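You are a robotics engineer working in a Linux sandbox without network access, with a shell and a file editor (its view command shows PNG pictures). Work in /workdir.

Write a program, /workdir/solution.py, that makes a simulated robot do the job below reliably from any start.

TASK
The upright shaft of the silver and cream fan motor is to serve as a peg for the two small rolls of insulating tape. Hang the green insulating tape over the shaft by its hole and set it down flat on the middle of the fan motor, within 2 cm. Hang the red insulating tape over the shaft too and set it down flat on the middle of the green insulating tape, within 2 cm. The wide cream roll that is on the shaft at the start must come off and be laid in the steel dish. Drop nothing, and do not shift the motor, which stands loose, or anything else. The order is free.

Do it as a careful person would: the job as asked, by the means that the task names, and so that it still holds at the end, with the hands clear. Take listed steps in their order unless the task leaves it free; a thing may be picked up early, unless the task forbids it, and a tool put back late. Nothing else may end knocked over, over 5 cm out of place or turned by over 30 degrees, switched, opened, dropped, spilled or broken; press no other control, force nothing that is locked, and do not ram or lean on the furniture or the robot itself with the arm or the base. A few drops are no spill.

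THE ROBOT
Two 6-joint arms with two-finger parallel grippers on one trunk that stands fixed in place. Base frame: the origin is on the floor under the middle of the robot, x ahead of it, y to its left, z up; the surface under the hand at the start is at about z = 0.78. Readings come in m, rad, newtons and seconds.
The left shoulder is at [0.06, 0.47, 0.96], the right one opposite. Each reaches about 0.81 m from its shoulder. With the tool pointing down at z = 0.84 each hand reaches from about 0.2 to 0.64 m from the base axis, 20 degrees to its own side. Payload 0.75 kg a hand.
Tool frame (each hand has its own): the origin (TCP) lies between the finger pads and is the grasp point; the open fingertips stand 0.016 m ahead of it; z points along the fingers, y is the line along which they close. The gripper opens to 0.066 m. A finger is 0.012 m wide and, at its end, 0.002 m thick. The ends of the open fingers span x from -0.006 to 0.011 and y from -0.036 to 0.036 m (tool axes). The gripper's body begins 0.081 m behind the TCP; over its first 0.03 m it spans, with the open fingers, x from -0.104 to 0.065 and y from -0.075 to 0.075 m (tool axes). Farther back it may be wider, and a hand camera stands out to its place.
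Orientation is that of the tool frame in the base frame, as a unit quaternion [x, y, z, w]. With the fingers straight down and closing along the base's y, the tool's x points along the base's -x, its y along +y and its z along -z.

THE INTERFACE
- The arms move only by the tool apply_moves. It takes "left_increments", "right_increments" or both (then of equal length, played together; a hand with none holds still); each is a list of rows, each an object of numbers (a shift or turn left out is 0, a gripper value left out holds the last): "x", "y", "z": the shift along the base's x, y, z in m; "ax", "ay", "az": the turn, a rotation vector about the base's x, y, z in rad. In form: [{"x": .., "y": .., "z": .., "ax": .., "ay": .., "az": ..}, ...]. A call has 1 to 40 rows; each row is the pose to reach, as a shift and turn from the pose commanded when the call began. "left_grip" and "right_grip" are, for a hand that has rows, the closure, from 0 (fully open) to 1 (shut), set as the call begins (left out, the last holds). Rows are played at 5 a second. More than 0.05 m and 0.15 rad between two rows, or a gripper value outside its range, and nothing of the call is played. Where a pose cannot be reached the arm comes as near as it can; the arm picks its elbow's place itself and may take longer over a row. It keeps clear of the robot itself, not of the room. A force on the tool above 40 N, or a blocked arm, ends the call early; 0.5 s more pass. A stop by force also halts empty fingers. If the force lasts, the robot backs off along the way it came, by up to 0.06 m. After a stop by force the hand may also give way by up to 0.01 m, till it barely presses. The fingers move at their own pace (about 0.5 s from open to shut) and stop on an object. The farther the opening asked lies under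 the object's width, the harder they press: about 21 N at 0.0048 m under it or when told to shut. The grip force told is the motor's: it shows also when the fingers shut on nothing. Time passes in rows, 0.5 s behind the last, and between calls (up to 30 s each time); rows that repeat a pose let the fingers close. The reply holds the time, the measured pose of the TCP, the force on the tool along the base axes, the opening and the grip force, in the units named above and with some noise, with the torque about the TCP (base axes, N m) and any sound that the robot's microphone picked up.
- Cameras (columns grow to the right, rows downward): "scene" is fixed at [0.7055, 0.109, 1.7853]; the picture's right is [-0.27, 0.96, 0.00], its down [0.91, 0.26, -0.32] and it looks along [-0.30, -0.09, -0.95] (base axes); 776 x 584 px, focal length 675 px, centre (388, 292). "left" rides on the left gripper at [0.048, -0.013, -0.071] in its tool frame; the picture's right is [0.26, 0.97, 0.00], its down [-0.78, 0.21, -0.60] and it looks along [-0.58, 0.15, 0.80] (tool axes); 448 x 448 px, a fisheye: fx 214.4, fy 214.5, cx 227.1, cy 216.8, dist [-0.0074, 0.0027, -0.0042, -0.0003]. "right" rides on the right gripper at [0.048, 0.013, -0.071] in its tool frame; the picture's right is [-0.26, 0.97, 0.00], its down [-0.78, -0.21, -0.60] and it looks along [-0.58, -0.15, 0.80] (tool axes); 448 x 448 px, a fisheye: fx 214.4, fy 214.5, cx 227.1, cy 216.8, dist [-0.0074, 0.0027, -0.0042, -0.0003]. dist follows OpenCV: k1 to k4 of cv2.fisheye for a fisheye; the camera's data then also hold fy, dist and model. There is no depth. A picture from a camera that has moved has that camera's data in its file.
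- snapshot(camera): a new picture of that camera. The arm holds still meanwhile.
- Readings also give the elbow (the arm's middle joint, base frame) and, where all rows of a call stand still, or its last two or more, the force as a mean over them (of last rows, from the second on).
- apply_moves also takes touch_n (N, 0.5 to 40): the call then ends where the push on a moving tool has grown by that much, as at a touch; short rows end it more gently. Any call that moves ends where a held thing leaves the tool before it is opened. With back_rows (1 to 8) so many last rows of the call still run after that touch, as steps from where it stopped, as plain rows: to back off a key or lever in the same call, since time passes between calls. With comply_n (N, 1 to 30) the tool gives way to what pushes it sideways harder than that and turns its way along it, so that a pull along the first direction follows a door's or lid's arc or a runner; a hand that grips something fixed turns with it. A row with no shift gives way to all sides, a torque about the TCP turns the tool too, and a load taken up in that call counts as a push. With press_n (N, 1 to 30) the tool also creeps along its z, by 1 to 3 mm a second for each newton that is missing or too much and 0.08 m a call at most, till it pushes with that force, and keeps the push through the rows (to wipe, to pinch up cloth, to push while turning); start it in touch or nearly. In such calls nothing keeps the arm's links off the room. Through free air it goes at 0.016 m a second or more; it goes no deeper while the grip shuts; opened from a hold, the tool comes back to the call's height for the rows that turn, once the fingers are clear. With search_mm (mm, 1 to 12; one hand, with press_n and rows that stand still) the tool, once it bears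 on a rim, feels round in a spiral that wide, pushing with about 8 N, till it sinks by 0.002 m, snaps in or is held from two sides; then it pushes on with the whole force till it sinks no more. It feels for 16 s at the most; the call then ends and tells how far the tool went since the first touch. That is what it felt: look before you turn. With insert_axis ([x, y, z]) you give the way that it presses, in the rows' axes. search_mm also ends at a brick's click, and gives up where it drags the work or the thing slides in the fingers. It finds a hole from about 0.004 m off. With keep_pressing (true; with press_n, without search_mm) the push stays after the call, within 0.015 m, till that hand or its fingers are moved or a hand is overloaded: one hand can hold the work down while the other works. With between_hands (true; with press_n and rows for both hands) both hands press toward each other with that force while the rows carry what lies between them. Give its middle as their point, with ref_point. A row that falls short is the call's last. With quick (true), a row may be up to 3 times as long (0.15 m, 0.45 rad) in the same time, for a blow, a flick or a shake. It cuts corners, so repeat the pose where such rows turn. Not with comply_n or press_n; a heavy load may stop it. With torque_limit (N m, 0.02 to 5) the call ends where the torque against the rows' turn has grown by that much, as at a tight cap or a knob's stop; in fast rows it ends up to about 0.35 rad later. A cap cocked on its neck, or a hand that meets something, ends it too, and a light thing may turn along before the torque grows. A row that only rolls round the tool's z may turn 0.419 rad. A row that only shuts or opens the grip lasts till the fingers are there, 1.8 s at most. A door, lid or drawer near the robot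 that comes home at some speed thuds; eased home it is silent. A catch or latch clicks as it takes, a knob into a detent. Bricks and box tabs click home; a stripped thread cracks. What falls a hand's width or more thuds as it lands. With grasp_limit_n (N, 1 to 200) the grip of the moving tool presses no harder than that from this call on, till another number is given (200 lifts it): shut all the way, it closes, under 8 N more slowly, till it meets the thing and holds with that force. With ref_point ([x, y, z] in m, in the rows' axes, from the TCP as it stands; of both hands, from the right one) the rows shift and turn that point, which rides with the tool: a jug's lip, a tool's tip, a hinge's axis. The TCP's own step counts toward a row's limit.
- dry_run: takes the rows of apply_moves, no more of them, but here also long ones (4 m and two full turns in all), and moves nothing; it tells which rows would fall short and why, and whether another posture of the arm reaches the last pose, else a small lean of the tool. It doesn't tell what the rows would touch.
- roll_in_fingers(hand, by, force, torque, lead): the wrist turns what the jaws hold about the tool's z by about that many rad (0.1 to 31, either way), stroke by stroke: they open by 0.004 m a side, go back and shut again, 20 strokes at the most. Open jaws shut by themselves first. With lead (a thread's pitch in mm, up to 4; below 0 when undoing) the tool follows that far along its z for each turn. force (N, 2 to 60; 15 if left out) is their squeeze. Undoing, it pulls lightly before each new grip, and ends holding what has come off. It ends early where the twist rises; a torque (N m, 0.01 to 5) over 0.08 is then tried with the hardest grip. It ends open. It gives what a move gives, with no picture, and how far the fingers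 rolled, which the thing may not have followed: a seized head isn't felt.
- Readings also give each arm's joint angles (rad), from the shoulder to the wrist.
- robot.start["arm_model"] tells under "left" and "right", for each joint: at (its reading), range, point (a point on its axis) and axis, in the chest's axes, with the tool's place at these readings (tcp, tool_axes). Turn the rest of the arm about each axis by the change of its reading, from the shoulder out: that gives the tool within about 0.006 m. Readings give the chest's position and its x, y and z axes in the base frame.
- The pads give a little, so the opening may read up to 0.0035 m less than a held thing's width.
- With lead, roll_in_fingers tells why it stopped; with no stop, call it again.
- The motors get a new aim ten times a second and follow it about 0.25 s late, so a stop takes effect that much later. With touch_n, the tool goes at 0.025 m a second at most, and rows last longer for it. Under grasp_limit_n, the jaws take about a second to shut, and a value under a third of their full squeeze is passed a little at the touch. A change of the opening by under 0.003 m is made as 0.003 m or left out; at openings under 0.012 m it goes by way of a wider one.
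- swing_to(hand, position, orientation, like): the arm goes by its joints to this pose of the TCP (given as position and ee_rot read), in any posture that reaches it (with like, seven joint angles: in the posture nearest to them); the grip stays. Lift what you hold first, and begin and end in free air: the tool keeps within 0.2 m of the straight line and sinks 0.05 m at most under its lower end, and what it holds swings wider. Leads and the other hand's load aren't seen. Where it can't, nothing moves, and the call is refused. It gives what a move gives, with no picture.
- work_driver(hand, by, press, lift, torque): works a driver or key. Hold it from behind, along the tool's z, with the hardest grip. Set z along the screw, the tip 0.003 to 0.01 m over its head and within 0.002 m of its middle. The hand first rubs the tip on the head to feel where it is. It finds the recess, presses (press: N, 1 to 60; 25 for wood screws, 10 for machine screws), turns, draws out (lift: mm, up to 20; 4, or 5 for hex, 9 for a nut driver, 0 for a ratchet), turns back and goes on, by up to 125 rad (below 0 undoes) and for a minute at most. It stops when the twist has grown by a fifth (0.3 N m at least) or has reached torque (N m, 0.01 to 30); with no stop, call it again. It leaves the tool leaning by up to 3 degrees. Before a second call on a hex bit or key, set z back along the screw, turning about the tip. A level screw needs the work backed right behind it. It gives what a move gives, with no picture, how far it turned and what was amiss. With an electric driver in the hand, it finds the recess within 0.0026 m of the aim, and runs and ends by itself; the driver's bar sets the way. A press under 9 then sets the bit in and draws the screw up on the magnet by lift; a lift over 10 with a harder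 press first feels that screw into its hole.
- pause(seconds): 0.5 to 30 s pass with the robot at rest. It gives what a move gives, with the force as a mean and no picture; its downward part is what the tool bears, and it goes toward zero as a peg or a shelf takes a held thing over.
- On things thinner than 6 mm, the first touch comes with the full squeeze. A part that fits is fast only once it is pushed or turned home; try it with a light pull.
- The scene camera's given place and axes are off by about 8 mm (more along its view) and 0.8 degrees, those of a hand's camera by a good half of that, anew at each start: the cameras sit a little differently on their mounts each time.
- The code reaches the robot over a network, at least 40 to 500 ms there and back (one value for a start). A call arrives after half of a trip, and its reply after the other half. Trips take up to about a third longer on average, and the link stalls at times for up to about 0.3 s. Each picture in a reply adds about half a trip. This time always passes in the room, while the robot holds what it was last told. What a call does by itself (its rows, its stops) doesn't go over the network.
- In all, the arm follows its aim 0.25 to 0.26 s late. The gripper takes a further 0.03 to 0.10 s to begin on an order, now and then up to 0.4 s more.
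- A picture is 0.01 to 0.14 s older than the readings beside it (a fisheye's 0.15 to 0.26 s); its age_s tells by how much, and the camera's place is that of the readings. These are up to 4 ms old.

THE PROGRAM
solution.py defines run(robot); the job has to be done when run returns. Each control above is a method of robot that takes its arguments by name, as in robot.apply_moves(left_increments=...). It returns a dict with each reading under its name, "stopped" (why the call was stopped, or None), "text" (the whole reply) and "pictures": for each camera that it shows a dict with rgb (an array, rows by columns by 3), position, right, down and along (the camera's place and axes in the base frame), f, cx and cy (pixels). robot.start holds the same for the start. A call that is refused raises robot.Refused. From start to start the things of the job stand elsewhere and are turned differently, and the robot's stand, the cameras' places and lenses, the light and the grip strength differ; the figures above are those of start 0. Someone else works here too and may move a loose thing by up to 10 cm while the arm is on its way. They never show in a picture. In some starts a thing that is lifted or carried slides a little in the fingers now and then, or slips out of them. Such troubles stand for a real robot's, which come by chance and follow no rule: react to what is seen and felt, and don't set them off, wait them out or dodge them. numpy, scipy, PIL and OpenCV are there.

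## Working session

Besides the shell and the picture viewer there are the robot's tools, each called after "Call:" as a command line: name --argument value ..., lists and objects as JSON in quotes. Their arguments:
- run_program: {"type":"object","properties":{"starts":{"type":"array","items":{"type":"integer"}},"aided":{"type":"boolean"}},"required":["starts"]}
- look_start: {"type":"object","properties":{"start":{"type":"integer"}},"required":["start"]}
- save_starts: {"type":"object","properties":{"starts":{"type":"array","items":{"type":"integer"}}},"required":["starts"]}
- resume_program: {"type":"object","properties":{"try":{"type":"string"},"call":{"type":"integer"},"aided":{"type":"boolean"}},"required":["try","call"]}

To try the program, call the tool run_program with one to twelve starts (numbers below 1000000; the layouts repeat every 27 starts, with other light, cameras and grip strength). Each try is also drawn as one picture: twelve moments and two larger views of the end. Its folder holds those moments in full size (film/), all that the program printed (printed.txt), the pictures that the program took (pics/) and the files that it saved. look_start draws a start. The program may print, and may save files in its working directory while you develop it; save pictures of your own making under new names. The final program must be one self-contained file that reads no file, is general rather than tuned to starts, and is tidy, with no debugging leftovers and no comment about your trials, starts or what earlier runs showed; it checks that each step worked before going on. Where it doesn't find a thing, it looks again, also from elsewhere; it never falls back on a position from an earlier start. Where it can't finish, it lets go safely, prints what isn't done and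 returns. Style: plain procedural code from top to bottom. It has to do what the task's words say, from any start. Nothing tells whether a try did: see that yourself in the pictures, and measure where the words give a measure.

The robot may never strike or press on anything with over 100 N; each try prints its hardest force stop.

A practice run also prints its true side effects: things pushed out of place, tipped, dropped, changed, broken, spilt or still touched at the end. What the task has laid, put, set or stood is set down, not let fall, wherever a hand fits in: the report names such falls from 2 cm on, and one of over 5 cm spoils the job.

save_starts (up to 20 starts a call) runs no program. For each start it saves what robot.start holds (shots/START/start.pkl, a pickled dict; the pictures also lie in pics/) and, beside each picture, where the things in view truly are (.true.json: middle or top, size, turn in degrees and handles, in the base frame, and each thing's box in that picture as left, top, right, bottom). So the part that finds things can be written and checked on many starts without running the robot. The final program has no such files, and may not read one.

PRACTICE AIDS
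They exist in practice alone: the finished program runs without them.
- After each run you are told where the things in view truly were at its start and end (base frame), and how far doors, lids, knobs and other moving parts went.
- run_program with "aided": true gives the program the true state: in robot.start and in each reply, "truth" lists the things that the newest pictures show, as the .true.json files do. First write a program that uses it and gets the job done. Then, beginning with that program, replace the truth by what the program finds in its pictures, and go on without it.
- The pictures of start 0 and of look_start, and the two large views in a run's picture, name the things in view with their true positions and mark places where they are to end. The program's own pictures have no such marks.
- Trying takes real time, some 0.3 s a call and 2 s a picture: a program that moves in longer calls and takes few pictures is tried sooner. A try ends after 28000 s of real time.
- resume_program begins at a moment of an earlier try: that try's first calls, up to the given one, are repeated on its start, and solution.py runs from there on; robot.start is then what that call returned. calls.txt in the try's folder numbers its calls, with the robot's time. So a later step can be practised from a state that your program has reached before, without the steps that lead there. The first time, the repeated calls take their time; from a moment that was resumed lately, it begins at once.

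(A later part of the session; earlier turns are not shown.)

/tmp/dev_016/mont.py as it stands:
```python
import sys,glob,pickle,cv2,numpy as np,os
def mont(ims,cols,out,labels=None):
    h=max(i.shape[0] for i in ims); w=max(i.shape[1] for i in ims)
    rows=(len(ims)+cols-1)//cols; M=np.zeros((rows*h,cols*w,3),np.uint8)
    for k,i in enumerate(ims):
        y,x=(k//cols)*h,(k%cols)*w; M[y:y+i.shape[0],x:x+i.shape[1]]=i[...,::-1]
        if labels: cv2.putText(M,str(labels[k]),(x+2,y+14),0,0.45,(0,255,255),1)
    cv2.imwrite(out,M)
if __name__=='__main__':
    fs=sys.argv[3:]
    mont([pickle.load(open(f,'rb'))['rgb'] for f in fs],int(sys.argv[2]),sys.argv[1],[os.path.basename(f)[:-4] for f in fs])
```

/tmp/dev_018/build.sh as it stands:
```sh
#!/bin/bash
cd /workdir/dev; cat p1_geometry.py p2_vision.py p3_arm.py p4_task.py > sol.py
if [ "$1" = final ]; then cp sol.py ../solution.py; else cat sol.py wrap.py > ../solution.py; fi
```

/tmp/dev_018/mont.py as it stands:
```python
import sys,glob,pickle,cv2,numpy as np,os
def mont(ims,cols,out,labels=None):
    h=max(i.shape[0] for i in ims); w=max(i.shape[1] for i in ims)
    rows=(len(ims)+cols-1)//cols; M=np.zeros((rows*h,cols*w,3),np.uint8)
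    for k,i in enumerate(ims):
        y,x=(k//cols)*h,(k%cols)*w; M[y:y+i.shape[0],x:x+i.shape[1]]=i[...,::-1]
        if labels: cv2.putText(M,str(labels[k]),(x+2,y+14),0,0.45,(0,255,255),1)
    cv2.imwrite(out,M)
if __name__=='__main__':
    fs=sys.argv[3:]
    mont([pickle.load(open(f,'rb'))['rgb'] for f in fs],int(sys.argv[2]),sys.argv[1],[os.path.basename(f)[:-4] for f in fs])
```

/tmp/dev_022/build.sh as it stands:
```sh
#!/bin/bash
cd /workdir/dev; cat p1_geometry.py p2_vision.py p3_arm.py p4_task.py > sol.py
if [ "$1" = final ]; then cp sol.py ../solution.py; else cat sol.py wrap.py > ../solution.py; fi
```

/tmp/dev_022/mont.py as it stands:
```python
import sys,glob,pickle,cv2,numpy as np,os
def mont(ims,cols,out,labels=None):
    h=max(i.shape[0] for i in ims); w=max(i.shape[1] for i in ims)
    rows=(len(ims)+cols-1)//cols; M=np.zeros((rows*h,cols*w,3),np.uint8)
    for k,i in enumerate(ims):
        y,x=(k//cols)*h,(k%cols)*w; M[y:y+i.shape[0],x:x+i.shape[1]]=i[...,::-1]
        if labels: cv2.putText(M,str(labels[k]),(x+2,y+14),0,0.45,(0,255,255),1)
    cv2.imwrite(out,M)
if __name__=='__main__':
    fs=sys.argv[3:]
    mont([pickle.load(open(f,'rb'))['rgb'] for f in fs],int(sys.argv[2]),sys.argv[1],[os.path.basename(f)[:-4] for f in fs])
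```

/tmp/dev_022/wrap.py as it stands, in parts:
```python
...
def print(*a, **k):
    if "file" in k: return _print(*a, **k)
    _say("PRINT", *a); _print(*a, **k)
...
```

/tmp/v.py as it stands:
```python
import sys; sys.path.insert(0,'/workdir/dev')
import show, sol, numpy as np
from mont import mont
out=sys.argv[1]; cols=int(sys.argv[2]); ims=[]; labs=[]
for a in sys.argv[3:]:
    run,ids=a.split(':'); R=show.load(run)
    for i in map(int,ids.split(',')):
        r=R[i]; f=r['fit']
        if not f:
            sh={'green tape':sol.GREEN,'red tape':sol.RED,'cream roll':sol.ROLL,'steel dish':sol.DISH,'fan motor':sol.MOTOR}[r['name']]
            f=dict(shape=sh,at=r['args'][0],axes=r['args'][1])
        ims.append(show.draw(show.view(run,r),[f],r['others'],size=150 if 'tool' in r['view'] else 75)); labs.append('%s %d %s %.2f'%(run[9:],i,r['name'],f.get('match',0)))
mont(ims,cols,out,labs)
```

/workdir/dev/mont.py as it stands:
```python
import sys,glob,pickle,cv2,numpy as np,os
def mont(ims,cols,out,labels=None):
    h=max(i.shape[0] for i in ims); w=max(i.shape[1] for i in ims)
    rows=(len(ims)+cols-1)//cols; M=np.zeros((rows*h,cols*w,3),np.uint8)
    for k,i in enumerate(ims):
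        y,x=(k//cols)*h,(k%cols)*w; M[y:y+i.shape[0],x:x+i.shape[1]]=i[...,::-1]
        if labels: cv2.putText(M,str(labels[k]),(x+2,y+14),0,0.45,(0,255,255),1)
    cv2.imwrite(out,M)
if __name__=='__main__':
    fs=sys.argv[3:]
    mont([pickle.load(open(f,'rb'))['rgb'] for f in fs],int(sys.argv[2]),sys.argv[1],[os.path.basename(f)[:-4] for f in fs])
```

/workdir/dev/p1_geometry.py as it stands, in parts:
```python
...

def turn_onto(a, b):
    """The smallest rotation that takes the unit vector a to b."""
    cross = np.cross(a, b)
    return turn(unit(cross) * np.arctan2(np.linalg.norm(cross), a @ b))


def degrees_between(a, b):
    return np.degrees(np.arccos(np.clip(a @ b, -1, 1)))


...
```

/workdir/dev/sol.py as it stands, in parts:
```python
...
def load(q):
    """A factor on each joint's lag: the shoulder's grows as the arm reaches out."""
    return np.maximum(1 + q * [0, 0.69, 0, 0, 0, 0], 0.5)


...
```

Call:
run_program --starts '[1001,1002,1003,1004,1005,1006,1007,1008,1009,1010,1011,1012]'

```text
start 1001: the program ran to its end; ended at 201 s after 146 calls; force stops 0; side effects: none; picture: runs/026_start1001/film.png
truly, at the start (base frame, m): masking tape middle [0.45, 0.05, 0.864], turned -90.0 degrees; screw dish top [0.595, 0.276, 0.796], turned 79.0 degrees; insulating tape middle [0.312, -0.182, 0.789], turned -92.0 degrees; ceiling fan motor middle [0.45, 0.05, 0.821], turned -90.0 degrees; insulating tape middle [0.498, -0.158, 0.789], turned -103.0 degrees; fan motor shaft middle [0.45, 0.05, 0.911], turned to -0.0 degrees (shut 0.0, open 360.0)
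truly, at the end (base frame, m): masking tape middle [0.594, 0.276, 0.808], turned -71.0 degrees; screw dish top [0.595, 0.277, 0.796], turned 79.0 degrees; insulating tape middle [0.453, 0.053, 0.872], turned -142.0 degrees; ceiling fan motor middle [0.45, 0.05, 0.821], turned -90.0 degrees; insulating tape middle [0.453, 0.051, 0.891], turned -85.0 degrees; test socket switch middle [0.623, -0.723, 0.834], turned to -9.0 degrees (shut -9.0, open 9.0); steel parts dish middle [0.595, 0.277, 0.803], turned 79.0 degrees; router supply switch middle [0.623, -0.785, 0.834], turned to -9.0 degrees (shut -9.0, open 9.0)
truly, parts that move: fan motor shaft turns from 0 (shut) to 360 (open) degrees: -0 at the start, -0 to -0 on the way, 0 at the end; test socket switch turns from -9 (shut) to 9 (open) degrees: -9 at the start, -9 to -9 on the way, -9 at the end; steel terminal screw turns from 0 (shut) to 1080 (open) degrees: 0 at the start, 0 to 0 on the way, 0 at the end; brass terminal screw turns from 0 (shut) to 1080 (open) degrees: 360 at the start, 360 to 360 on the way, 360 at the end; bit case lid turns from 0 (shut) to 165 (open) degrees: -0 at the start, -0 to -0 on the way, -0 at the end; large fibre router front antenna turns from 4 (shut) to 95 (open) degrees: 4.4 at the start, 4.4 to 4.4 on the way, 4.4 at the end; router supply switch turns from -9 (shut) to 9 (open) degrees: -9 at the start, -9 to -9 on the way, -9 at the end
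Done: the cream roll lies in the dish, the green tape on the motor and the red tape on the green one.

start 1002: the program ran to its end; ended at 262 s after 166 calls; force stops 0; side effects: none; picture: runs/026_start1002/film.png
truly, at the start (base frame, m): masking tape middle [0.45, 0.05, 0.864], turned -90.0 degrees; screw dish top [0.628, 0.331, 0.796], turned 112.0 degrees; insulating tape middle [0.368, -0.218, 0.789], turned 92.0 degrees; ceiling fan motor middle [0.45, 0.05, 0.821], turned -90.0 degrees; insulating tape middle [0.471, -0.124, 0.789], turned -47.0 degrees; fan motor shaft middle [0.45, 0.05, 0.911], turned to -0.0 degrees (shut 0.0, open 360.0)
truly, at the end (base frame, m): masking tape middle [0.627, 0.331, 0.808], turned -82.0 degrees; screw dish top [0.628, 0.331, 0.796], turned 112.0 degrees; insulating tape middle [0.452, 0.05, 0.872], turned 124.0 degrees; ceiling fan motor middle [0.45, 0.05, 0.821], turned -90.0 degrees; insulating tape middle [0.45, 0.051, 0.891], turned -26.0 degrees; test socket switch middle [0.623, -0.723, 0.834], turned to -9.0 degrees (shut -9.0, open 9.0); steel parts dish middle [0.628, 0.331, 0.803], turned 112.0 degrees
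truly, parts that move: fan motor shaft turns from 0 (shut) to 360 (open) degrees: -0 at the start, -0 to -0 on the way, 0 at the end; test socket switch turns from -9 (shut) to 9 (open) degrees: -9 at the start, -9 to -9 on the way, -9 at the end; steel terminal screw turns from 0 (shut) to 1080 (open) degrees: 0 at the start, 0 to 0 on the way, 0 at the end; brass terminal screw turns from 0 (shut) to 1080 (open) degrees: 360 at the start, 360 to 360 on the way, 360 at the end; bit case lid turns from 0 (shut) to 165 (open) degrees: -0 at the start, -0 to -0 on the way, -0 at the end; large fibre router front antenna turns from 4 (shut) to 95 (open) degrees: 4.4 at the start, 4.4 to 4.4 on the way, 4.4 at the end
Starting the step afresh, because the arm was stopped in row 4 (left hand): the held thing left the tool; the commanded pose is now the measured one.
Starting the step afresh, because the green tape is no longer where it was.
Done: the cream roll lies in the dish, the green tape on the motor and the red tape on the green one.

start 1003: the program ran to its end; ended at 195 s after 156 calls; force stops 0; side effects: none; picture: runs/026_start1003/film.png
truly, at the start (base frame, m): masking tape middle [0.4, 0.05, 0.864], turned -90.0 degrees; screw dish top [0.554, 0.325, 0.796], turned -140.0 degrees; insulating tape middle [0.365, -0.246, 0.789], turned 31.0 degrees; ceiling fan motor middle [0.4, 0.05, 0.821], turned -90.0 degrees; insulating tape middle [0.453, -0.088, 0.789], turned -163.0 degrees; fan motor shaft middle [0.4, 0.05, 0.911], turned to -0.0 degrees (shut 0.0, open 360.0); steel parts dish middle [0.554, 0.325, 0.803], turned -140.0 degrees
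truly, at the end (base frame, m): masking tape middle [0.553, 0.324, 0.808], turned -65.0 degrees; screw dish top [0.554, 0.324, 0.796], turned -139.0 degrees; insulating tape middle [0.4, 0.05, 0.872], turned 25.0 degrees; ceiling fan motor middle [0.4, 0.05, 0.821], turned -90.0 degrees; insulating tape middle [0.399, 0.053, 0.891], turned -158.0 degrees; test socket switch middle [0.573, -0.723, 0.834], turned to -9.0 degrees (shut -9.0, open 9.0); steel parts dish middle [0.554, 0.324, 0.803], turned -139.0 degrees; router supply switch middle [0.573, -0.785, 0.834], turned to -9.0 degrees (shut -9.0, open 9.0)
truly, parts that move: fan motor shaft turns from 0 (shut) to 360 (open) degrees: -0 at the start, -0 to -0 on the way, 0 at the end; test socket switch turns from -9 (shut) to 9 (open) degrees: -9 at the start, -9 to -9 on the way, -9 at the end; router supply switch turns from -9 (shut) to 9 (open) degrees: -9 at the start, -9 to -9 on the way, -9 at the end; steel terminal screw turns from 0 (shut) to 1080 (open) degrees: 0 at the start, 0 to 0 on the way, 0 at the end; brass terminal screw turns from 0 (shut) to 1080 (open) degrees: 360 at the start, 360 to 360 on the way, 360 at the end; bit case lid turns from 0 (shut) to 165 (open) degrees: -0 at the start, -0 to -0 on the way, -0 at the end; large fibre router front antenna turns from 4 (shut) to 95 (open) degrees: 4.4 at the start, 4.4 to 4.4 on the way, 4.4 at the end
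Starting the step afresh, because the red tape is no longer where it was.
Done: the cream roll lies in the dish, the green tape on the motor and the red tape on the green one.

start 1004: the program ran to its end; ended at 218 s after 131 calls; force stops 0; side effects: none; picture: runs/026_start1004/film.png
truly, at the start (base frame, m): masking tape middle [0.5, 0.05, 0.864], turned -90.0 degrees; screw dish top [0.639, 0.34, 0.796], turned -88.0 degrees; insulating tape middle [0.426, -0.237, 0.789], turned -163.0 degrees; ceiling fan motor middle [0.5, 0.05, 0.821], turned -90.0 degrees; insulating tape middle [0.543, -0.088, 0.789], turned -118.0 degrees; fan motor shaft middle [0.5, 0.05, 0.911], turned to -0.0 degrees (shut 0.0, open 360.0)
truly, at the end (base frame, m): masking tape middle [0.635, 0.34, 0.808], turned -68.0 degrees; screw dish top [0.639, 0.34, 0.796], turned -88.0 degrees; insulating tape middle [0.502, 0.051, 0.872], turned -145.0 degrees; ceiling fan motor middle [0.5, 0.05, 0.821], turned -90.0 degrees; insulating tape middle [0.501, 0.051, 0.891], turned -107.0 degrees; steel parts dish middle [0.639, 0.34, 0.803], turned -88.0 degrees; test socket switch middle [0.673, -0.723, 0.834], turned to -9.0 degrees (shut -9.0, open 9.0)
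truly, parts that move: fan motor shaft turns from 0 (shut) to 360 (open) degrees: -0 at the start, -0 to -0 on the way, 0 at the end; test socket switch turns from -9 (shut) to 9 (open) degrees: -9 at the start, -9 to -9 on the way, -9 at the end; steel terminal screw turns from 0 (shut) to 1080 (open) degrees: 0 at the start, 0 to 0 on the way, 0 at the end; brass terminal screw turns from 0 (shut) to 1080 (open) degrees: 360 at the start, 360 to 360 on the way, 360 at the end; bit case lid turns from 0 (shut) to 165 (open) degrees: -0 at the start, -0 to -0 on the way, -0 at the end; large fibre router front antenna turns from 4 (shut) to 95 (open) degrees: 4.4 at the start, 4.4 to 4.4 on the way, 4.4 at the end; pliers handle turns from 0 (shut) to 32 (open) degrees: 0 at the start, 0 to 0 on the way, 0 at the end
Done: the cream roll lies in the dish, the green tape on the motor and the red tape on the green one.

start 1005: the program ran to its end; ended at 337 s after 227 calls; force stops 0; side effects: none; picture: runs/026_start1005/film.png
truly, at the start (base frame, m): masking tape middle [0.45, 0.1, 0.864], turned -90.0 degrees; screw dish top [0.602, 0.376, 0.796], turned 39.0 degrees; insulating tape middle [0.328, -0.064, 0.789], turned -95.0 degrees; ceiling fan motor middle [0.45, 0.1, 0.821], turned -90.0 degrees; insulating tape middle [0.495, -0.043, 0.789], turned 71.0 degrees; fan motor shaft middle [0.45, 0.1, 0.911], turned to -0.0 degrees (shut 0.0, open 360.0); steel parts dish middle [0.602, 0.376, 0.803], turned 39.0 degrees
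truly, at the end (base frame, m): masking tape middle [0.602, 0.374, 0.808], turned -67.0 degrees; screw dish top [0.602, 0.376, 0.796], turned 39.0 degrees; insulating tape middle [0.451, 0.1, 0.872], turned -127.0 degrees; ceiling fan motor middle [0.45, 0.1, 0.821], turned -90.0 degrees; insulating tape middle [0.451, 0.1, 0.891], turned 82.0 degrees; test socket switch middle [0.623, -0.673, 0.834], turned to -9.0 degrees (shut -9.0, open 9.0); steel parts dish middle [0.602, 0.376, 0.803], turned 39.0 degrees; router supply switch middle [0.623, -0.735, 0.834], turned to -9.0 degrees (shut -9.0, open 9.0)
truly, parts that move: fan motor shaft turns from 0 (shut) to 360 (open) degrees: -0 at the start, -0 to -0 on the way, 0 at the end; test socket switch turns from -9 (shut) to 9 (open) degrees: -9 at the start, -9 to -9 on the way, -9 at the end; router supply switch turns from -9 (shut) to 9 (open) degrees: -9 at the start, -9 to -9 on the way, -9 at the end; steel terminal screw turns from 0 (shut) to 1080 (open) degrees: 0 at the start, 0 to 0 on the way, 0 at the end; brass terminal screw turns from 0 (shut) to 1080 (open) degrees: 360 at the start, 360 to 360 on the way, 360 at the end; bit case lid turns from 0 (shut) to 165 (open) degrees: -0 at the start, -0 to -0 on the way, -0 at the end; large fibre router front antenna turns from 4 (shut) to 95 (open) degrees: 4.4 at the start, 4.4 to 4.4 on the way, 4.4 at the end; pliers handle turns from 0 (shut) to 32 (open) degrees: 0 at the start, 0 to 0 on the way, 0 at the end
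Starting the step afresh, because the green tape tips as the hand comes near.
Starting the step afresh, because the green tape has turned too far in the fingers.
Starting the step afresh, because the green tape tips as the hand comes near.
Done: the cream roll lies in the dish, the green tape on the motor and the red tape on the green one.

start 1006: the program ran to its end; ended at 198 s after 138 calls; force stops 0; side effects: none; picture: runs/026_start1006/film.png
truly, at the start (base frame, m): masking tape middle [0.45, 0.1, 0.864], turned -90.0 degrees; screw dish top [0.632, 0.413, 0.796], turned -27.0 degrees; insulating tape middle [0.347, -0.116, 0.789], turned -131.0 degrees; ceiling fan motor middle [0.45, 0.1, 0.821], turned -90.0 degrees; insulating tape middle [0.497, -0.082, 0.789], turned 52.0 degrees; fan motor shaft middle [0.45, 0.1, 0.911], turned to -0.0 degrees (shut 0.0, open 360.0)
truly, at the end (base frame, m): masking tape middle [0.632, 0.413, 0.808], turned -63.0 degrees; screw dish top [0.632, 0.413, 0.796], turned -27.0 degrees; insulating tape middle [0.452, 0.102, 0.872], turned -167.0 degrees; ceiling fan motor middle [0.45, 0.1, 0.821], turned -90.0 degrees; insulating tape middle [0.448, 0.102, 0.891], turned 66.0 degrees; test socket switch middle [0.623, -0.673, 0.834], turned to -9.0 degrees (shut -9.0, open 9.0); steel parts dish middle [0.632, 0.413, 0.803], turned -27.0 degrees; router supply switch middle [0.623, -0.735, 0.834], turned to -9.0 degrees (shut -9.0, open 9.0)
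truly, parts that move: fan motor shaft turns from 0 (shut) to 360 (open) degrees: -0 at the start, -0 to -0 on the way, 0 at the end; test socket switch turns from -9 (shut) to 9 (open) degrees: -9 at the start, -9 to -9 on the way, -9 at the end; router supply switch turns from -9 (shut) to 9 (open) degrees: -9 at the start, -9 to -9 on the way, -9 at the end; steel terminal screw turns from 0 (shut) to 1080 (open) degrees: 0 at the start, 0 to 0 on the way, 0 at the end; brass terminal screw turns from 0 (shut) to 1080 (open) degrees: 360 at the start, 360 to 360 on the way, 360 at the end; bit case lid turns from 0 (shut) to 165 (open) degrees: -0 at the start, -0 to -0 on the way, -0 at the end; large fibre router front antenna turns from 4 (shut) to 95 (open) degrees: 4.4 at the start, 4.4 to 4.4 on the way, 4.4 at the end; pliers handle turns from 0 (shut) to 32 (open) degrees: 0 at the start, 0 to 0 on the way, 0 at the end
Done: the cream roll lies in the dish, the green tape on the motor and the red tape on the green one.

start 1007: the program ran to its end; ended at 183 s after 135 calls; force stops 0; side effects: none; picture: runs/026_start1007/film.png
truly, at the start (base frame, m): masking tape middle [0.45, 0.05, 0.864], turned -90.0 degrees; screw dish top [0.593, 0.239, 0.796], turned -76.0 degrees; insulating tape middle [0.375, -0.136, 0.789], turned -57.0 degrees; ceiling fan motor middle [0.45, 0.05, 0.821], turned -90.0 degrees; insulating tape middle [0.485, -0.079, 0.789], turned 86.0 degrees; fan motor shaft middle [0.45, 0.05, 0.911], turned to -0.0 degrees (shut 0.0, open 360.0); steel parts dish middle [0.593, 0.239, 0.803], turned -76.0 degrees
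truly, at the end (base frame, m): masking tape middle [0.591, 0.237, 0.808], turned -74.0 degrees; screw dish top [0.593, 0.239, 0.796], turned -76.0 degrees; insulating tape middle [0.451, 0.052, 0.872], turned -50.0 degrees; ceiling fan motor middle [0.45, 0.05, 0.821], turned -90.0 degrees; insulating tape middle [0.451, 0.052, 0.891], turned 97.0 degrees; test socket switch middle [0.623, -0.723, 0.834], turned to -9.0 degrees (shut -9.0, open 9.0)
truly, parts that move: fan motor shaft turns from 0 (shut) to 360 (open) degrees: -0 at the start, -0 to -0 on the way, 0 at the end; test socket switch turns from -9 (shut) to 9 (open) degrees: -9 at the start, -9 to -9 on the way, -9 at the end; steel terminal screw turns from 0 (shut) to 1080 (open) degrees: 0 at the start, 0 to 0 on the way, 0 at the end; brass terminal screw turns from 0 (shut) to 1080 (open) degrees: 360 at the start, 360 to 360 on the way, 360 at the end; bit case lid turns from 0 (shut) to 165 (open) degrees: -0 at the start, -0 to -0 on the way, -0 at the end; iron thermostat dial turns from 0 (shut) to 240 (open) degrees: 0 at the start, 0 to 0 on the way, 0 at the end; large fibre router front antenna turns from 4 (shut) to 95 (open) degrees: 4.4 at the start, 4.4 to 4.4 on the way, 4.4 at the end
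Done: the cream roll lies in the dish, the green tape on the motor and the red tape on the green one.

start 1008: the program ran to its end; ended at 216 s after 150 calls; force stops 0; side effects: none; picture: runs/026_start1008/film.png
truly, at the start (base frame, m): masking tape middle [0.45, 0.05, 0.864], turned -90.0 degrees; screw dish top [0.628, 0.303, 0.796], turned -62.0 degrees; insulating tape middle [0.341, -0.175, 0.789], turned -83.0 degrees; ceiling fan motor middle [0.45, 0.05, 0.821], turned -90.0 degrees; insulating tape middle [0.505, -0.095, 0.789], turned -14.0 degrees; fan motor shaft middle [0.45, 0.05, 0.911], turned to -0.0 degrees (shut 0.0, open 360.0); steel parts dish middle [0.628, 0.303, 0.803], turned -62.0 degrees
truly, at the end (base frame, m): masking tape middle [0.627, 0.301, 0.808], turned -68.0 degrees; screw dish top [0.628, 0.303, 0.796], turned -62.0 degrees; insulating tape middle [0.452, 0.05, 0.872], turned -138.0 degrees; ceiling fan motor middle [0.45, 0.05, 0.821], turned -90.0 degrees; insulating tape middle [0.451, 0.05, 0.891], turned -1.0 degrees; test socket switch middle [0.623, -0.723, 0.834], turned to -9.0 degrees (shut -9.0, open 9.0); steel parts dish middle [0.628, 0.303, 0.803], turned -62.0 degrees
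truly, parts that move: fan motor shaft turns from 0 (shut) to 360 (open) degrees: -0 at the start, -0 to -0 on the way, -0 at the end; test socket switch turns from -9 (shut) to 9 (open) degrees: -9 at the start, -9 to -9 on the way, -9 at the end; steel terminal screw turns from 0 (shut) to 1080 (open) degrees: 0 at the start, 0 to 0 on the way, 0 at the end; brass terminal screw turns from 0 (shut) to 1080 (open) degrees: 360 at the start, 360 to 360 on the way, 360 at the end; bit case lid turns from 0 (shut) to 165 (open) degrees: -0 at the start, -0 to -0 on the way, -0 at the end; large fibre router front antenna turns from 4 (shut) to 95 (open) degrees: 4.4 at the start, 4.4 to 4.4 on the way, 4.4 at the end; pliers handle turns from 0 (shut) to 32 (open) degrees: 0 at the start, 0 to 0 on the way, 0 at the end
Starting the step afresh, because the green tape is no longer where it was.
Done: the cream roll lies in the dish, the green tape on the motor and the red tape on the green one.

start 1009: the program ran to its end; ended at 175 s after 135 calls; force stops 0; side effects: none; picture: runs/026_start1009/film.png
truly, at the start (base frame, m): masking tape middle [0.45, 0.0, 0.864], turned -90.0 degrees; screw dish top [0.605, 0.223, 0.796], turned 50.0 degrees; insulating tape middle [0.384, -0.31, 0.789], turned 87.0 degrees; ceiling fan motor middle [0.45, 0.0, 0.821], turned -90.0 degrees; insulating tape middle [0.486, -0.134, 0.789], turned -7.0 degrees; fan motor shaft middle [0.45, 0.0, 0.911], turned to -0.0 degrees (shut 0.0, open 360.0); steel parts dish middle [0.605, 0.223, 0.803], turned 50.0 degrees
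truly, at the end (base frame, m): masking tape middle [0.602, 0.221, 0.808], turned -74.0 degrees; screw dish top [0.605, 0.223, 0.796], turned 50.0 degrees; insulating tape middle [0.45, 0.002, 0.872], turned 120.0 degrees; ceiling fan motor middle [0.45, 0.0, 0.821], turned -90.0 degrees; insulating tape middle [0.451, 0.002, 0.891], turned 5.0 degrees
truly, parts that move: fan motor shaft turns from 0 (shut) to 360 (open) degrees: -0 at the start, -0 to -0 on the way, -0 at the end; steel terminal screw turns from 0 (shut) to 1080 (open) degrees: 0 at the start, 0 to 0 on the way, 0 at the end; brass terminal screw turns from 0 (shut) to 1080 (open) degrees: 360 at the start, 360 to 360 on the way, 360 at the end; bit case lid turns from 0 (shut) to 165 (open) degrees: -0 at the start, -0 to -0 on the way, -0 at the end; large fibre router front antenna turns from 4 (shut) to 95 (open) degrees: 4.4 at the start, 4.4 to 4.4 on the way, 4.4 at the end; pliers handle turns from 0 (shut) to 32 (open) degrees: 0 at the start, 0 to 0 on the way, 0 at the end
Done: the cream roll lies in the dish, the green tape on the motor and the red tape on the green one.

start 1010: the program ran to its end; ended at 187 s after 142 calls; force stops 0; side effects: none; picture: runs/026_start1010/film.png
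truly, at the start (base frame, m): masking tape middle [0.45, 0.05, 0.864], turned -90.0 degrees; screw dish top [0.618, 0.354, 0.796], turned 74.0 degrees; insulating tape middle [0.375, -0.148, 0.789], turned 170.0 degrees; ceiling fan motor middle [0.45, 0.05, 0.821], turned -90.0 degrees; insulating tape middle [0.489, -0.091, 0.789], turned -13.0 degrees; fan motor shaft middle [0.45, 0.05, 0.911], turned to -0.0 degrees (shut 0.0, open 360.0); steel parts dish middle [0.618, 0.354, 0.803], turned 74.0 degrees
truly, at the end (base frame, m): masking tape middle [0.616, 0.352, 0.808], turned -62.0 degrees; screw dish top [0.618, 0.354, 0.796], turned 74.0 degrees; insulating tape middle [0.452, 0.051, 0.872], turned 151.0 degrees; ceiling fan motor middle [0.45, 0.05, 0.821], turned -90.0 degrees; insulating tape middle [0.451, 0.051, 0.891], turned 2.0 degrees; test socket switch middle [0.623, -0.723, 0.834], turned to -9.0 degrees (shut -9.0, open 9.0); steel parts dish middle [0.618, 0.354, 0.803], turned 74.0 degrees; router supply switch middle [0.623, -0.785, 0.834], turned to -9.0 degrees (shut -9.0, open 9.0)
truly, parts that move: fan motor shaft turns from 0 (shut) to 360 (open) degrees: -0 at the start, -0 to -0 on the way, 0 at the end; test socket switch turns from -9 (shut) to 9 (open) degrees: -9 at the start, -9 to -9 on the way, -9 at the end; router supply switch turns from -9 (shut) to 9 (open) degrees: -9 at the start, -9 to -9 on the way, -9 at the end; steel terminal screw turns from 0 (shut) to 1080 (open) degrees: 0 at the start, 0 to 0 on the way, 0 at the end; brass terminal screw turns from 0 (shut) to 1080 (open) degrees: 360 at the start, 360 to 360 on the way, 360 at the end; bit case lid turns from 0 (shut) to 165 (open) degrees: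 -0 at the start, -0 to -0 on the way, -0 at the end; large fibre router front antenna turns from 4 (shut) to 95 (open) degrees: 4.4 at the start, 4.4 to 4.4 on the way, 4.4 at the end; pliers handle turns from 0 (shut) to 32 (open) degrees: 0 at the start, 0 to 0 on the way, 0 at the end
Done: the cream roll lies in the dish, the green tape on the motor and the red tape on the green one.

start 1011: the program ran to its end; ended at 280 s after 169 calls; force stops 0; side effects: none; picture: runs/026_start1011/film.png
truly, at the start (base frame, m): masking tape middle [0.4, 0.05, 0.864], turned -90.0 degrees; screw dish top [0.602, 0.337, 0.796], turned -2.0 degrees; insulating tape middle [0.265, -0.228, 0.789], turned -112.0 degrees; ceiling fan motor middle [0.4, 0.05, 0.821], turned -90.0 degrees; insulating tape middle [0.422, -0.159, 0.789], turned 60.0 degrees; fan motor shaft middle [0.4, 0.05, 0.911], turned to -0.0 degrees (shut 0.0, open 360.0); steel parts dish middle [0.602, 0.337, 0.803], turned -2.0 degrees
truly, at the end (base frame, m): masking tape middle [0.601, 0.334, 0.808], turned -72.0 degrees; screw dish top [0.602, 0.337, 0.796], turned -2.0 degrees; insulating tape middle [0.4, 0.051, 0.872], turned 152.0 degrees; ceiling fan motor middle [0.4, 0.05, 0.821], turned -90.0 degrees; insulating tape middle [0.401, 0.052, 0.891], turned 74.0 degrees; test socket switch middle [0.573, -0.723, 0.834], turned to -9.0 degrees (shut -9.0, open 9.0); steel parts dish middle [0.602, 0.337, 0.803], turned -2.0 degrees; router supply switch middle [0.573, -0.785, 0.834], turned to -9.0 degrees (shut -9.0, open 9.0)
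truly, parts that move: fan motor shaft turns from 0 (shut) to 360 (open) degrees: -0 at the start, -0 to -0 on the way, 0 at the end; test socket switch turns from -9 (shut) to 9 (open) degrees: -9 at the start, -9 to -9 on the way, -9 at the end; router supply switch turns from -9 (shut) to 9 (open) degrees: -9 at the start, -9 to -9 on the way, -9 at the end; steel terminal screw turns from 0 (shut) to 1080 (open) degrees: 0 at the start, 0 to 0 on the way, 0 at the end; brass terminal screw turns from 0 (shut) to 1080 (open) degrees: 360 at the start, 360 to 360 on the way, 360 at the end; bit case lid turns from 0 (shut) to 165 (open) degrees: -0 at the start, -0 to -0 on the way, -0 at the end; large fibre router front antenna turns from 4 (shut) to 95 (open) degrees: 4.4 at the start, 4.4 to 4.4 on the way, 4.4 at the end
Starting the step afresh, because the arm was stopped in row 4 (left hand): the held thing left the tool; the commanded pose is now the measured one.
Starting the step afresh, because the green tape is no longer where it was.
Done: the cream roll lies in the dish, the green tape on the motor and the red tape on the green one.

start 1012: the program ran to its end; ended at 184 s after 133 calls; force stops 0; side effects: none; picture: runs/026_start1012/film.png
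truly, at the start (base frame, m): masking tape middle [0.45, 0.1, 0.864], turned -90.0 degrees; screw dish top [0.611, 0.284, 0.796], turned 128.0 degrees; insulating tape middle [0.326, -0.185, 0.789], turned -139.0 degrees; ceiling fan motor middle [0.45, 0.1, 0.821], turned -90.0 degrees; insulating tape middle [0.503, -0.067, 0.789], turned 161.0 degrees; fan motor shaft middle [0.45, 0.1, 0.911], turned to -0.0 degrees (shut 0.0, open 360.0); steel parts dish middle [0.611, 0.284, 0.803], turned 128.0 degrees
truly, at the end (base frame, m): masking tape middle [0.608, 0.283, 0.808], turned -72.0 degrees; screw dish top [0.611, 0.284, 0.796], turned 128.0 degrees; insulating tape middle [0.45, 0.101, 0.872], turned -179.0 degrees; ceiling fan motor middle [0.45, 0.1, 0.821], turned -90.0 degrees; insulating tape middle [0.452, 0.102, 0.891], turned 174.0 degrees; test socket switch middle [0.623, -0.673, 0.834], turned to -9.0 degrees (shut -9.0, open 9.0); router supply switch middle [0.623, -0.735, 0.834], turned to -9.0 degrees (shut -9.0, open 9.0); steel parts dish middle [0.611, 0.284, 0.803], turned 128.0 degrees
truly, parts that move: fan motor shaft turns from 0 (shut) to 360 (open) degrees: -0 at the start, -0 to -0 on the way, -0 at the end; test socket switch turns from -9 (shut) to 9 (open) degrees: -9 at the start, -9 to -9 on the way, -9 at the end; router supply switch turns from -9 (shut) to 9 (open) degrees: -9 at the start, -9 to -9 on the way, -9 at the end; steel terminal screw turns from 0 (shut) to 1080 (open) degrees: 0 at the start, 0 to 0 on the way, 0 at the end; brass terminal screw turns from 0 (shut) to 1080 (open) degrees: 360 at the start, 360 to 360 on the way, 360 at the end; skirt's neutral contact slides from 0 (shut) to 2 (open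) mm: -0 at the start, -0 to -0 on the way, -0 at the end; bit case lid turns from 0 (shut) to 165 (open) degrees: -0 at the start, -0 to -0 on the way, -0 at the end
Done: the cream roll lies in the dish, the green tape on the motor and the red tape on the green one.
```

View /workdir/runs/026_start1005/film.png

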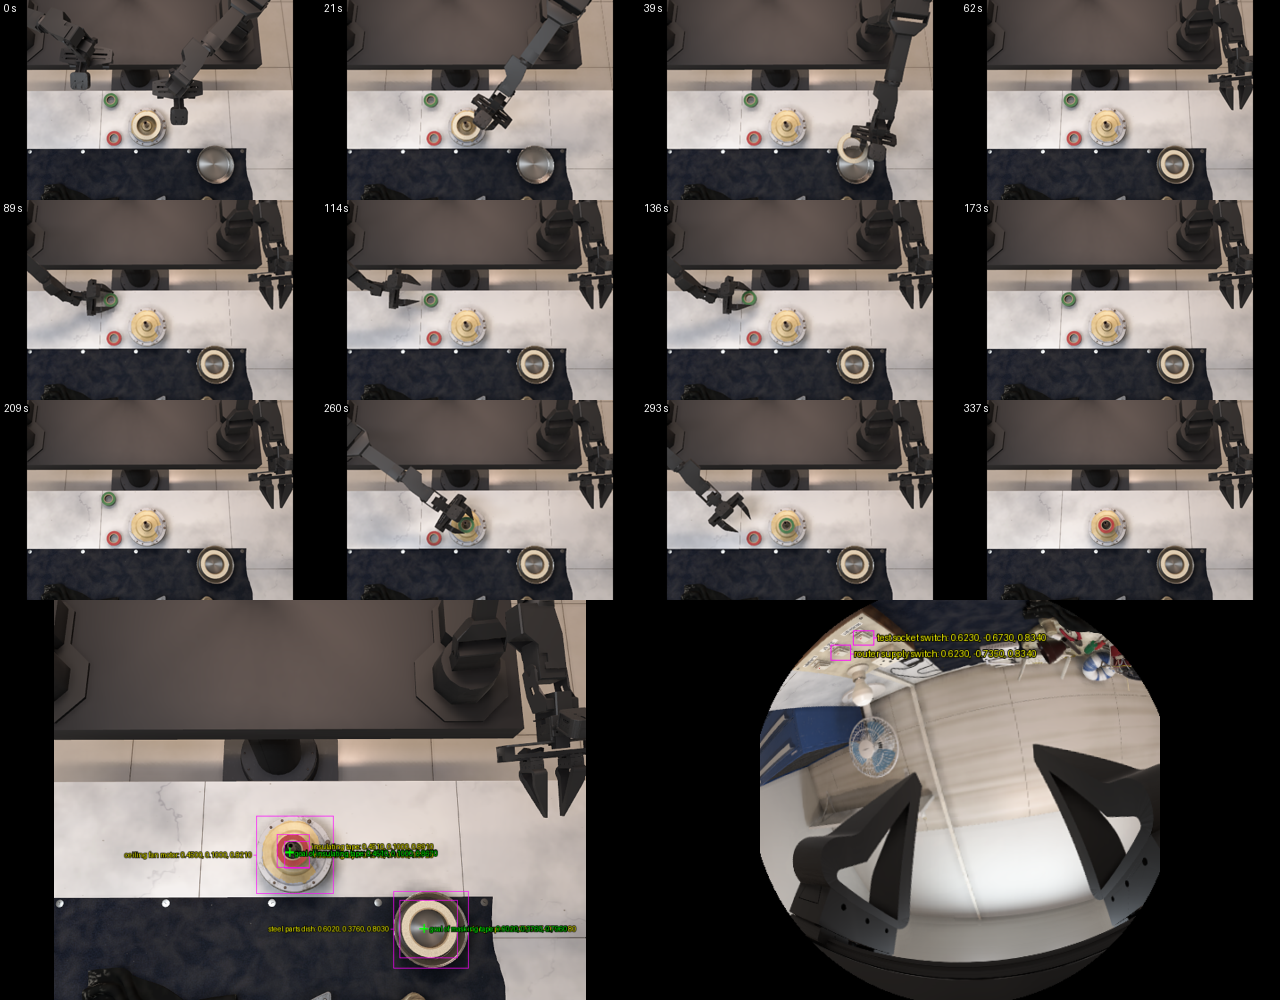

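```bash
cd /workdir; ls runs/026_start1005; head -c 600 runs/026_start1005/calls.txt; echo; grep -n "snapshot" runs/026_start1005/calls.txt | grep scene | cut -c1-80; ls runs/026_start1005/pics | grep png | tr '\n' ' '
```

```text
calls.txt
film
film.png
pics
printed.txt
solution.py
1 2.5 s swing_to
2 2.6 s snapshot
3 5.7 s swing_to
4 5.8 s snapshot
5 6.2 s snapshot
6 15.6 s apply_moves
7 17.2 s apply_moves
8 18.4 s apply_moves
9 18.5 s snapshot
10 18.9 s snapshot
11 21.0 s apply_moves
12 21.1 s snapshot
13 22.9 s apply_moves
14 22.9 s snapshot
15 24.7 s apply_moves
16 25.7 s apply_moves
17 25.8 s snapshot
18 27.6 s apply_moves
19 27.7 s snapshot
20 30.5 s apply_moves
21 30.6 s snapshot
22 33.1 s apply_moves
23 33.2 s snapshot
24 36.5 s apply_moves
25 36.6 s snapshot
26 39.4 s apply_moves
27 39.5 s snapshot
28 41.7 s apply_moves
29 41.8 s snapshot
30 43.4 s apply_moves
31
000_left.png 000_right.png 000_scene.png 002_left.png 005_right.png 006_scene.png 011_left.png 012_left.png 015_left.png 017_left.png 020_left.png 023_left.png 025_left.png 028_left.png 030_left.png 033_left.png 035_left.png 037_left.png 044_left.png 047_left.png 053_left.png 056_scene.png 063_right.png 064_right.png 066_right.png 072_right.png 076_right.png 081_scene.png 088_right.png 089_right.png 091_right.png 099_right.png 103_right.png 108_right.png 110_right.png 113_right.png 115_right.png 117_right.png 120_right.png 122_right.png 133_scene.png 139_right.png 140_right.png 142_right.png 145_right.png 150_right.png 152_right.png 157_scene.png 163_right.png 164_right.png 166_right.png 174_right.png 177_right.png 179_right.png 181_right.png 184_right.png 186_right.png 188_right.png 190_right.png 192_right.png 199_right.png 202_right.png 204_right.png 208_right.png 212_scene.png 216_right.png 217_right.png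 221_right.png 225_right.png 227_right.png 229_right.png 231_right.png 234_right.png 236_right.png 240_right.png 242_right.png 244_right.png 250_right.png 253_right.png 257_right.png 260_scene.png 
```

```bash
cd /workdir; python - <<'EOF'
p='dev/p1_geometry.py'
s=open(p).read()
a=s.index('def turn_onto'); b=s.index('def degrees_between')
open(p,'w').write(s[:a]+s[b:])
EOF
grep -c turn_onto dev/p*.py dev/wrap.py; dev/build.sh; python - <<'EOF'
from PIL import Image
ims=[Image.open('/workdir/runs/026_start1005/pics/%s_right.png'%n) for n in ('072','076','103','108','110','113','122','150','152')]
W=Image.new('RGB',(3*340,3*300))
for i,im in enumerate(ims): W.paste(im.crop((54,110,394,410)),(i%3*340,i//3*300))
W.save('/tmp/m.png')
EOF
```

```text
dev/p1_geometry.py:0
dev/p2_vision.py:0
dev/p3_arm.py:0
dev/p4_task.py:0
dev/wrap.py:0
```

View /tmp/m.png

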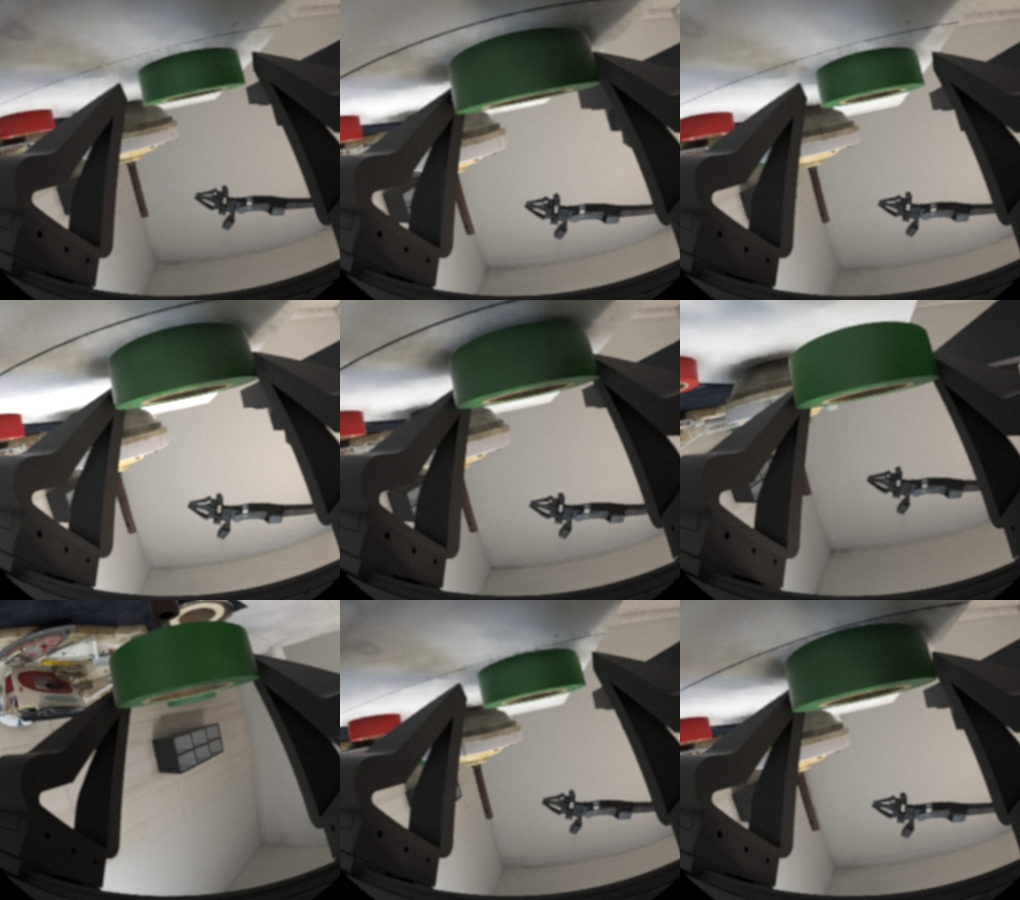

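Call:
run_program --starts '[1005]' --aided true

```text
start 1005: the program ran to its end; ended at 207 s after 148 calls; force stops 0; side effects: none; picture: runs/027_start1005/film.png
truly, at the start (base frame, m): masking tape middle [0.45, 0.1, 0.864], turned -90.0 degrees; screw dish top [0.602, 0.376, 0.796], turned 39.0 degrees; insulating tape middle [0.328, -0.064, 0.789], turned -95.0 degrees; ceiling fan motor middle [0.45, 0.1, 0.821], turned -90.0 degrees; insulating tape middle [0.495, -0.043, 0.789], turned 71.0 degrees; fan motor shaft middle [0.45, 0.1, 0.911], turned to -0.0 degrees (shut 0.0, open 360.0); steel parts dish middle [0.602, 0.376, 0.803], turned 39.0 degrees
truly, at the end (base frame, m): masking tape middle [0.602, 0.374, 0.808], turned -65.0 degrees; screw dish top [0.602, 0.376, 0.796], turned 39.0 degrees; insulating tape middle [0.452, 0.1, 0.872], turned -131.0 degrees; ceiling fan motor middle [0.45, 0.1, 0.821], turned -90.0 degrees; insulating tape middle [0.45, 0.101, 0.891], turned 81.0 degrees; steel parts dish middle [0.602, 0.376, 0.803], turned 39.0 degrees; test socket switch middle [0.623, -0.673, 0.834], turned to -9.0 degrees (shut -9.0, open 9.0); router supply switch middle [0.623, -0.735, 0.834], turned to -9.0 degrees (shut -9.0, open 9.0)
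truly, parts that move: fan motor shaft turns from 0 (shut) to 360 (open) degrees: -0 at the start, -0 to -0 on the way, 0 at the end; test socket switch turns from -9 (shut) to 9 (open) degrees: -9 at the start, -9 to -9 on the way, -9 at the end; router supply switch turns from -9 (shut) to 9 (open) degrees: -9 at the start, -9 to -9 on the way, -9 at the end; steel terminal screw turns from 0 (shut) to 1080 (open) degrees: 0 at the start, 0 to 0 on the way, 0 at the end; brass terminal screw turns from 0 (shut) to 1080 (open) degrees: 360 at the start, 360 to 360 on the way, 360 at the end; bit case lid turns from 0 (shut) to 165 (open) degrees: -0 at the start, -0 to -0 on the way, -0 at the end; large fibre router front antenna turns from 4 (shut) to 95 (open) degrees: 4.4 at the start, 4.4 to 4.4 on the way, 4.4 at the end; pliers handle turns from 0 (shut) to 32 (open) degrees: 0 at the start, 0 to 0 on the way, 0 at the end
Done: the cream roll lies in the dish, the green tape on the motor and the red tape on the green one.
```

```bash
cd /workdir; grep -v "none d  tool $" runs/027_start1005/log.txt | awk '/GRIP right/{n++} n==1' | grep "find green\|offsets\|move\|gap\|truth\|GRIP" | head -24 | cut -c1-175
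cat > /tmp/tip.py <<'EOF'
import glob,pickle,sys,numpy as np
sys.path.insert(0,'/workdir/dev')
out=[]
for d in sorted(glob.glob('/workdir/runs/02[1-7]_start*')):
    try: R=pickle.load(open(d+'/rec.pkl','rb'))[0]
    except Exception: continue
    for r in R:
        f=r['fit']
        if f and r['args'][2]==(0.012,0.006,0.02):
            out.append((np.degrees(np.arccos(min(1,f['axes'][:,2]@r['args'][1][:,2]))),d.split('/')[-1],r['n'],r['name'],round(f['match'],2)))
out.sort(reverse=True); print(len(out))
for o in out[:14]: print('%.1f'%o[0],*o[1:])
EOF
python /tmp/tip.py
```

```text
  45   63.5 GRIP right {'lean': 52, 'swing': 50, 'side': 1} cpu 0.4
  46   74.2 move r [ 327.1  -55.4 1020. ] miss [-2.8 -0.2 -3.1] [-0.1  0.4] n 1 q [1.0, -0.18, 2.15, -0.01, 0.27, 0.0]
  47   77.3 move r [ 327.1  -55.4 1020. ] miss [0.1 1.5 3.9] [-0.7 -0.6] n 1 q [0.67, -0.03, 1.97, 1.01, 0.79, -1.48]
  48   78.7 gap 0.066 -> 0.0659
  49   80.9 move r [327.1 -55.4 894.5] miss [ 2.7 -2.6 -1.5] [0.  0.4] n 1 q [0.66, 0.22, 2.15, 1.45, 0.65, -2.06]
  50   80.9   #47 find green tape m0.86 at [336.1 -61.7 782.3] tilt [ 0.1 -2.3] sd [0.2 0.6 0.4 0.5 0.6] d [ 9.1 -6.3  2.3] tool [ 61.7  -6.9 112.7]
  50   80.9      offsets [ 0.1 -1.3  1.2 -2.  -1.3  1.7] -> [333.6 -71.5 779.9] [-0.2 -0.7]
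  52   83.7 move r [333.5 -72.3 834.4] miss [-0.2  2.7 -0.6] [-0.2  0.1] n 1 q [0.64, 0.41, 2.16, 1.77, 0.69, -2.45]
  53   83.7   #50 find green tape m0.84 at [335.  -70.9 782.3] tilt [-0.2 -0.4] sd [0.2 0.5 0.2 0.2 0.3] d [1.3 0.7 2.3] tool [20.8 -1.8 69.5]
  53   83.7      offsets [ 0.2 -1.1  1.2 -1.8 -1.8  2. ] -> [336.5 -72.2 780. ] [ 0. -0.]
  56   88.0 move r [336.5 -72.2 796.5] miss [ 0.  -0.9 -0.2] [0.2 0.3] n 3 q [0.64, 0.52, 2.13, 1.84, 0.71, -2.56]
  57   88.0   #51 find green tape m0.73 at [336.4 -71.4 780. ] tilt [0.4 1.6] sd [0.2 0.6 0.2 0.3 0.3] d [-0.   0.8 -0.1] tool [-6.4 -0.6 47.2]
  57   88.0      offsets [ 0.2 -0.2  0.  -2.8 -0.5  1.8] -> [335.1 -66.3 780.2] [0.2 0.7]
  58   89.3 move r [335.1 -66.1 796.7] miss [-0.7  0.1 -0.5] [ 0.1 -0.1] n 1 q [0.66, 0.51, 2.13, 1.83, 0.68, -2.52]
  59   89.3   #52 find green tape m0.69 at [334.7 -66.8 780.6] tilt [ 0.  -0.2] sd [0.2 0.6 0.2 0.4 0.3] d [-0.4 -0.5  0.4] tool [-5.9 -1.  45. ]
  59   89.3      offsets [ 0.1 -0.2  0.1 -2.8 -0.6  1.8] -> [334.6 -67.3 780.1] [ 0.  -0.1]
  61   92.4 move r [334.7 -67.3 794.6] miss [ 0.5  0.5 -0.6] [-0.1  0.2] n 2 q [0.71, 0.58, 2.01, 1.78, 0.67, -2.45]
  62   92.4   #53 find green tape m0.55 at [336.  -69.8 780.2] tilt [-0.5  0. ] sd [0.3 0.4 0.1 0.3 0.2] d [ 1.3 -2.5  0.1] tool [16.6 -1.5 13.8]
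  62   92.4      offsets [ 0.2 -0.3  0.3 -2.6 -0.5  1.8] -> [334.7 -70.1 780. ] [-0.3  0. ]
  63   94.3 gap 0 -> 0.0596
  64   94.3   truth [('insulat', (0.327, -0.064, 0.79), 0)]
  64   94.3   #54 find green tape m0.60 at [332.6 -70.3 778.4] tilt [0.2 3.1] sd [0.5 0.5 0.1 0.2 0.5] d [-0.5  0.1 -1.2] tool [17.5  0.5 14.6]
  64   94.3   #55 find green tape m0.59 at [332.7 -70.2 778.4] tilt [0.1 3.2] sd [0.5 0.5 0.1 0.2 0.5] d [-0.4  1.8 -1.7] tool [17.5  0.3 14.7]
  64   94.3   #56 find green tape m0.51 at [333.6 -70.1 780.3] tilt [ 0.1 -0.4] sd [0.4 0.4 0.2 0.4 0.3] d [ 0.6 -1.4  0.8] tool [16.  -0.5 13.6]
961
2.8 023_start79 129 red tape 0.77
2.6 027_start1005 94 red tape 0.81
2.4 027_start1005 95 red tape 0.86
1.7 023_start79 130 red tape 0.57
1.6 027_start1005 51 green tape 0.73
1.6 023_start79 88 green tape 0.7
1.6 025_start92 92 red tape 0.88
1.6 027_start1005 145 fan motor 0.75
1.5 022_start75 23 steel dish 0.98
1.5 021_start65 61 green tape 0.92
1.5 021_start55 36 steel dish 0.71
1.5 021_start65 84 red tape 0.89
1.4 025_start86 82 steel dish 0.96
1.4 022_start76 84 fan motor 0.73
```

```bash
cd /workdir; python - <<'EOF'
from PIL import Image, ImageDraw
names=('110','113','115','117','120','122','181','184','186')
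W=Image.new('RGB',(3*400,3*240))
for i,n in enumerate(names):
    im=Image.open('/workdir/runs/026_start1005/pics/%s_right.png'%n).crop((140,110,340,230)).resize((400,240),Image.LANCZOS)
    ImageDraw.Draw(im).text((4,4),n,fill=(255,255,0)); W.paste(im,(i%3*400,i//3*240))
W.save('/tmp/m.png')
EOF
python /tmp/v.py /tmp/m2.png 3 027_start1005:52,53,54,56,94,95
```

```text
(no output)
```

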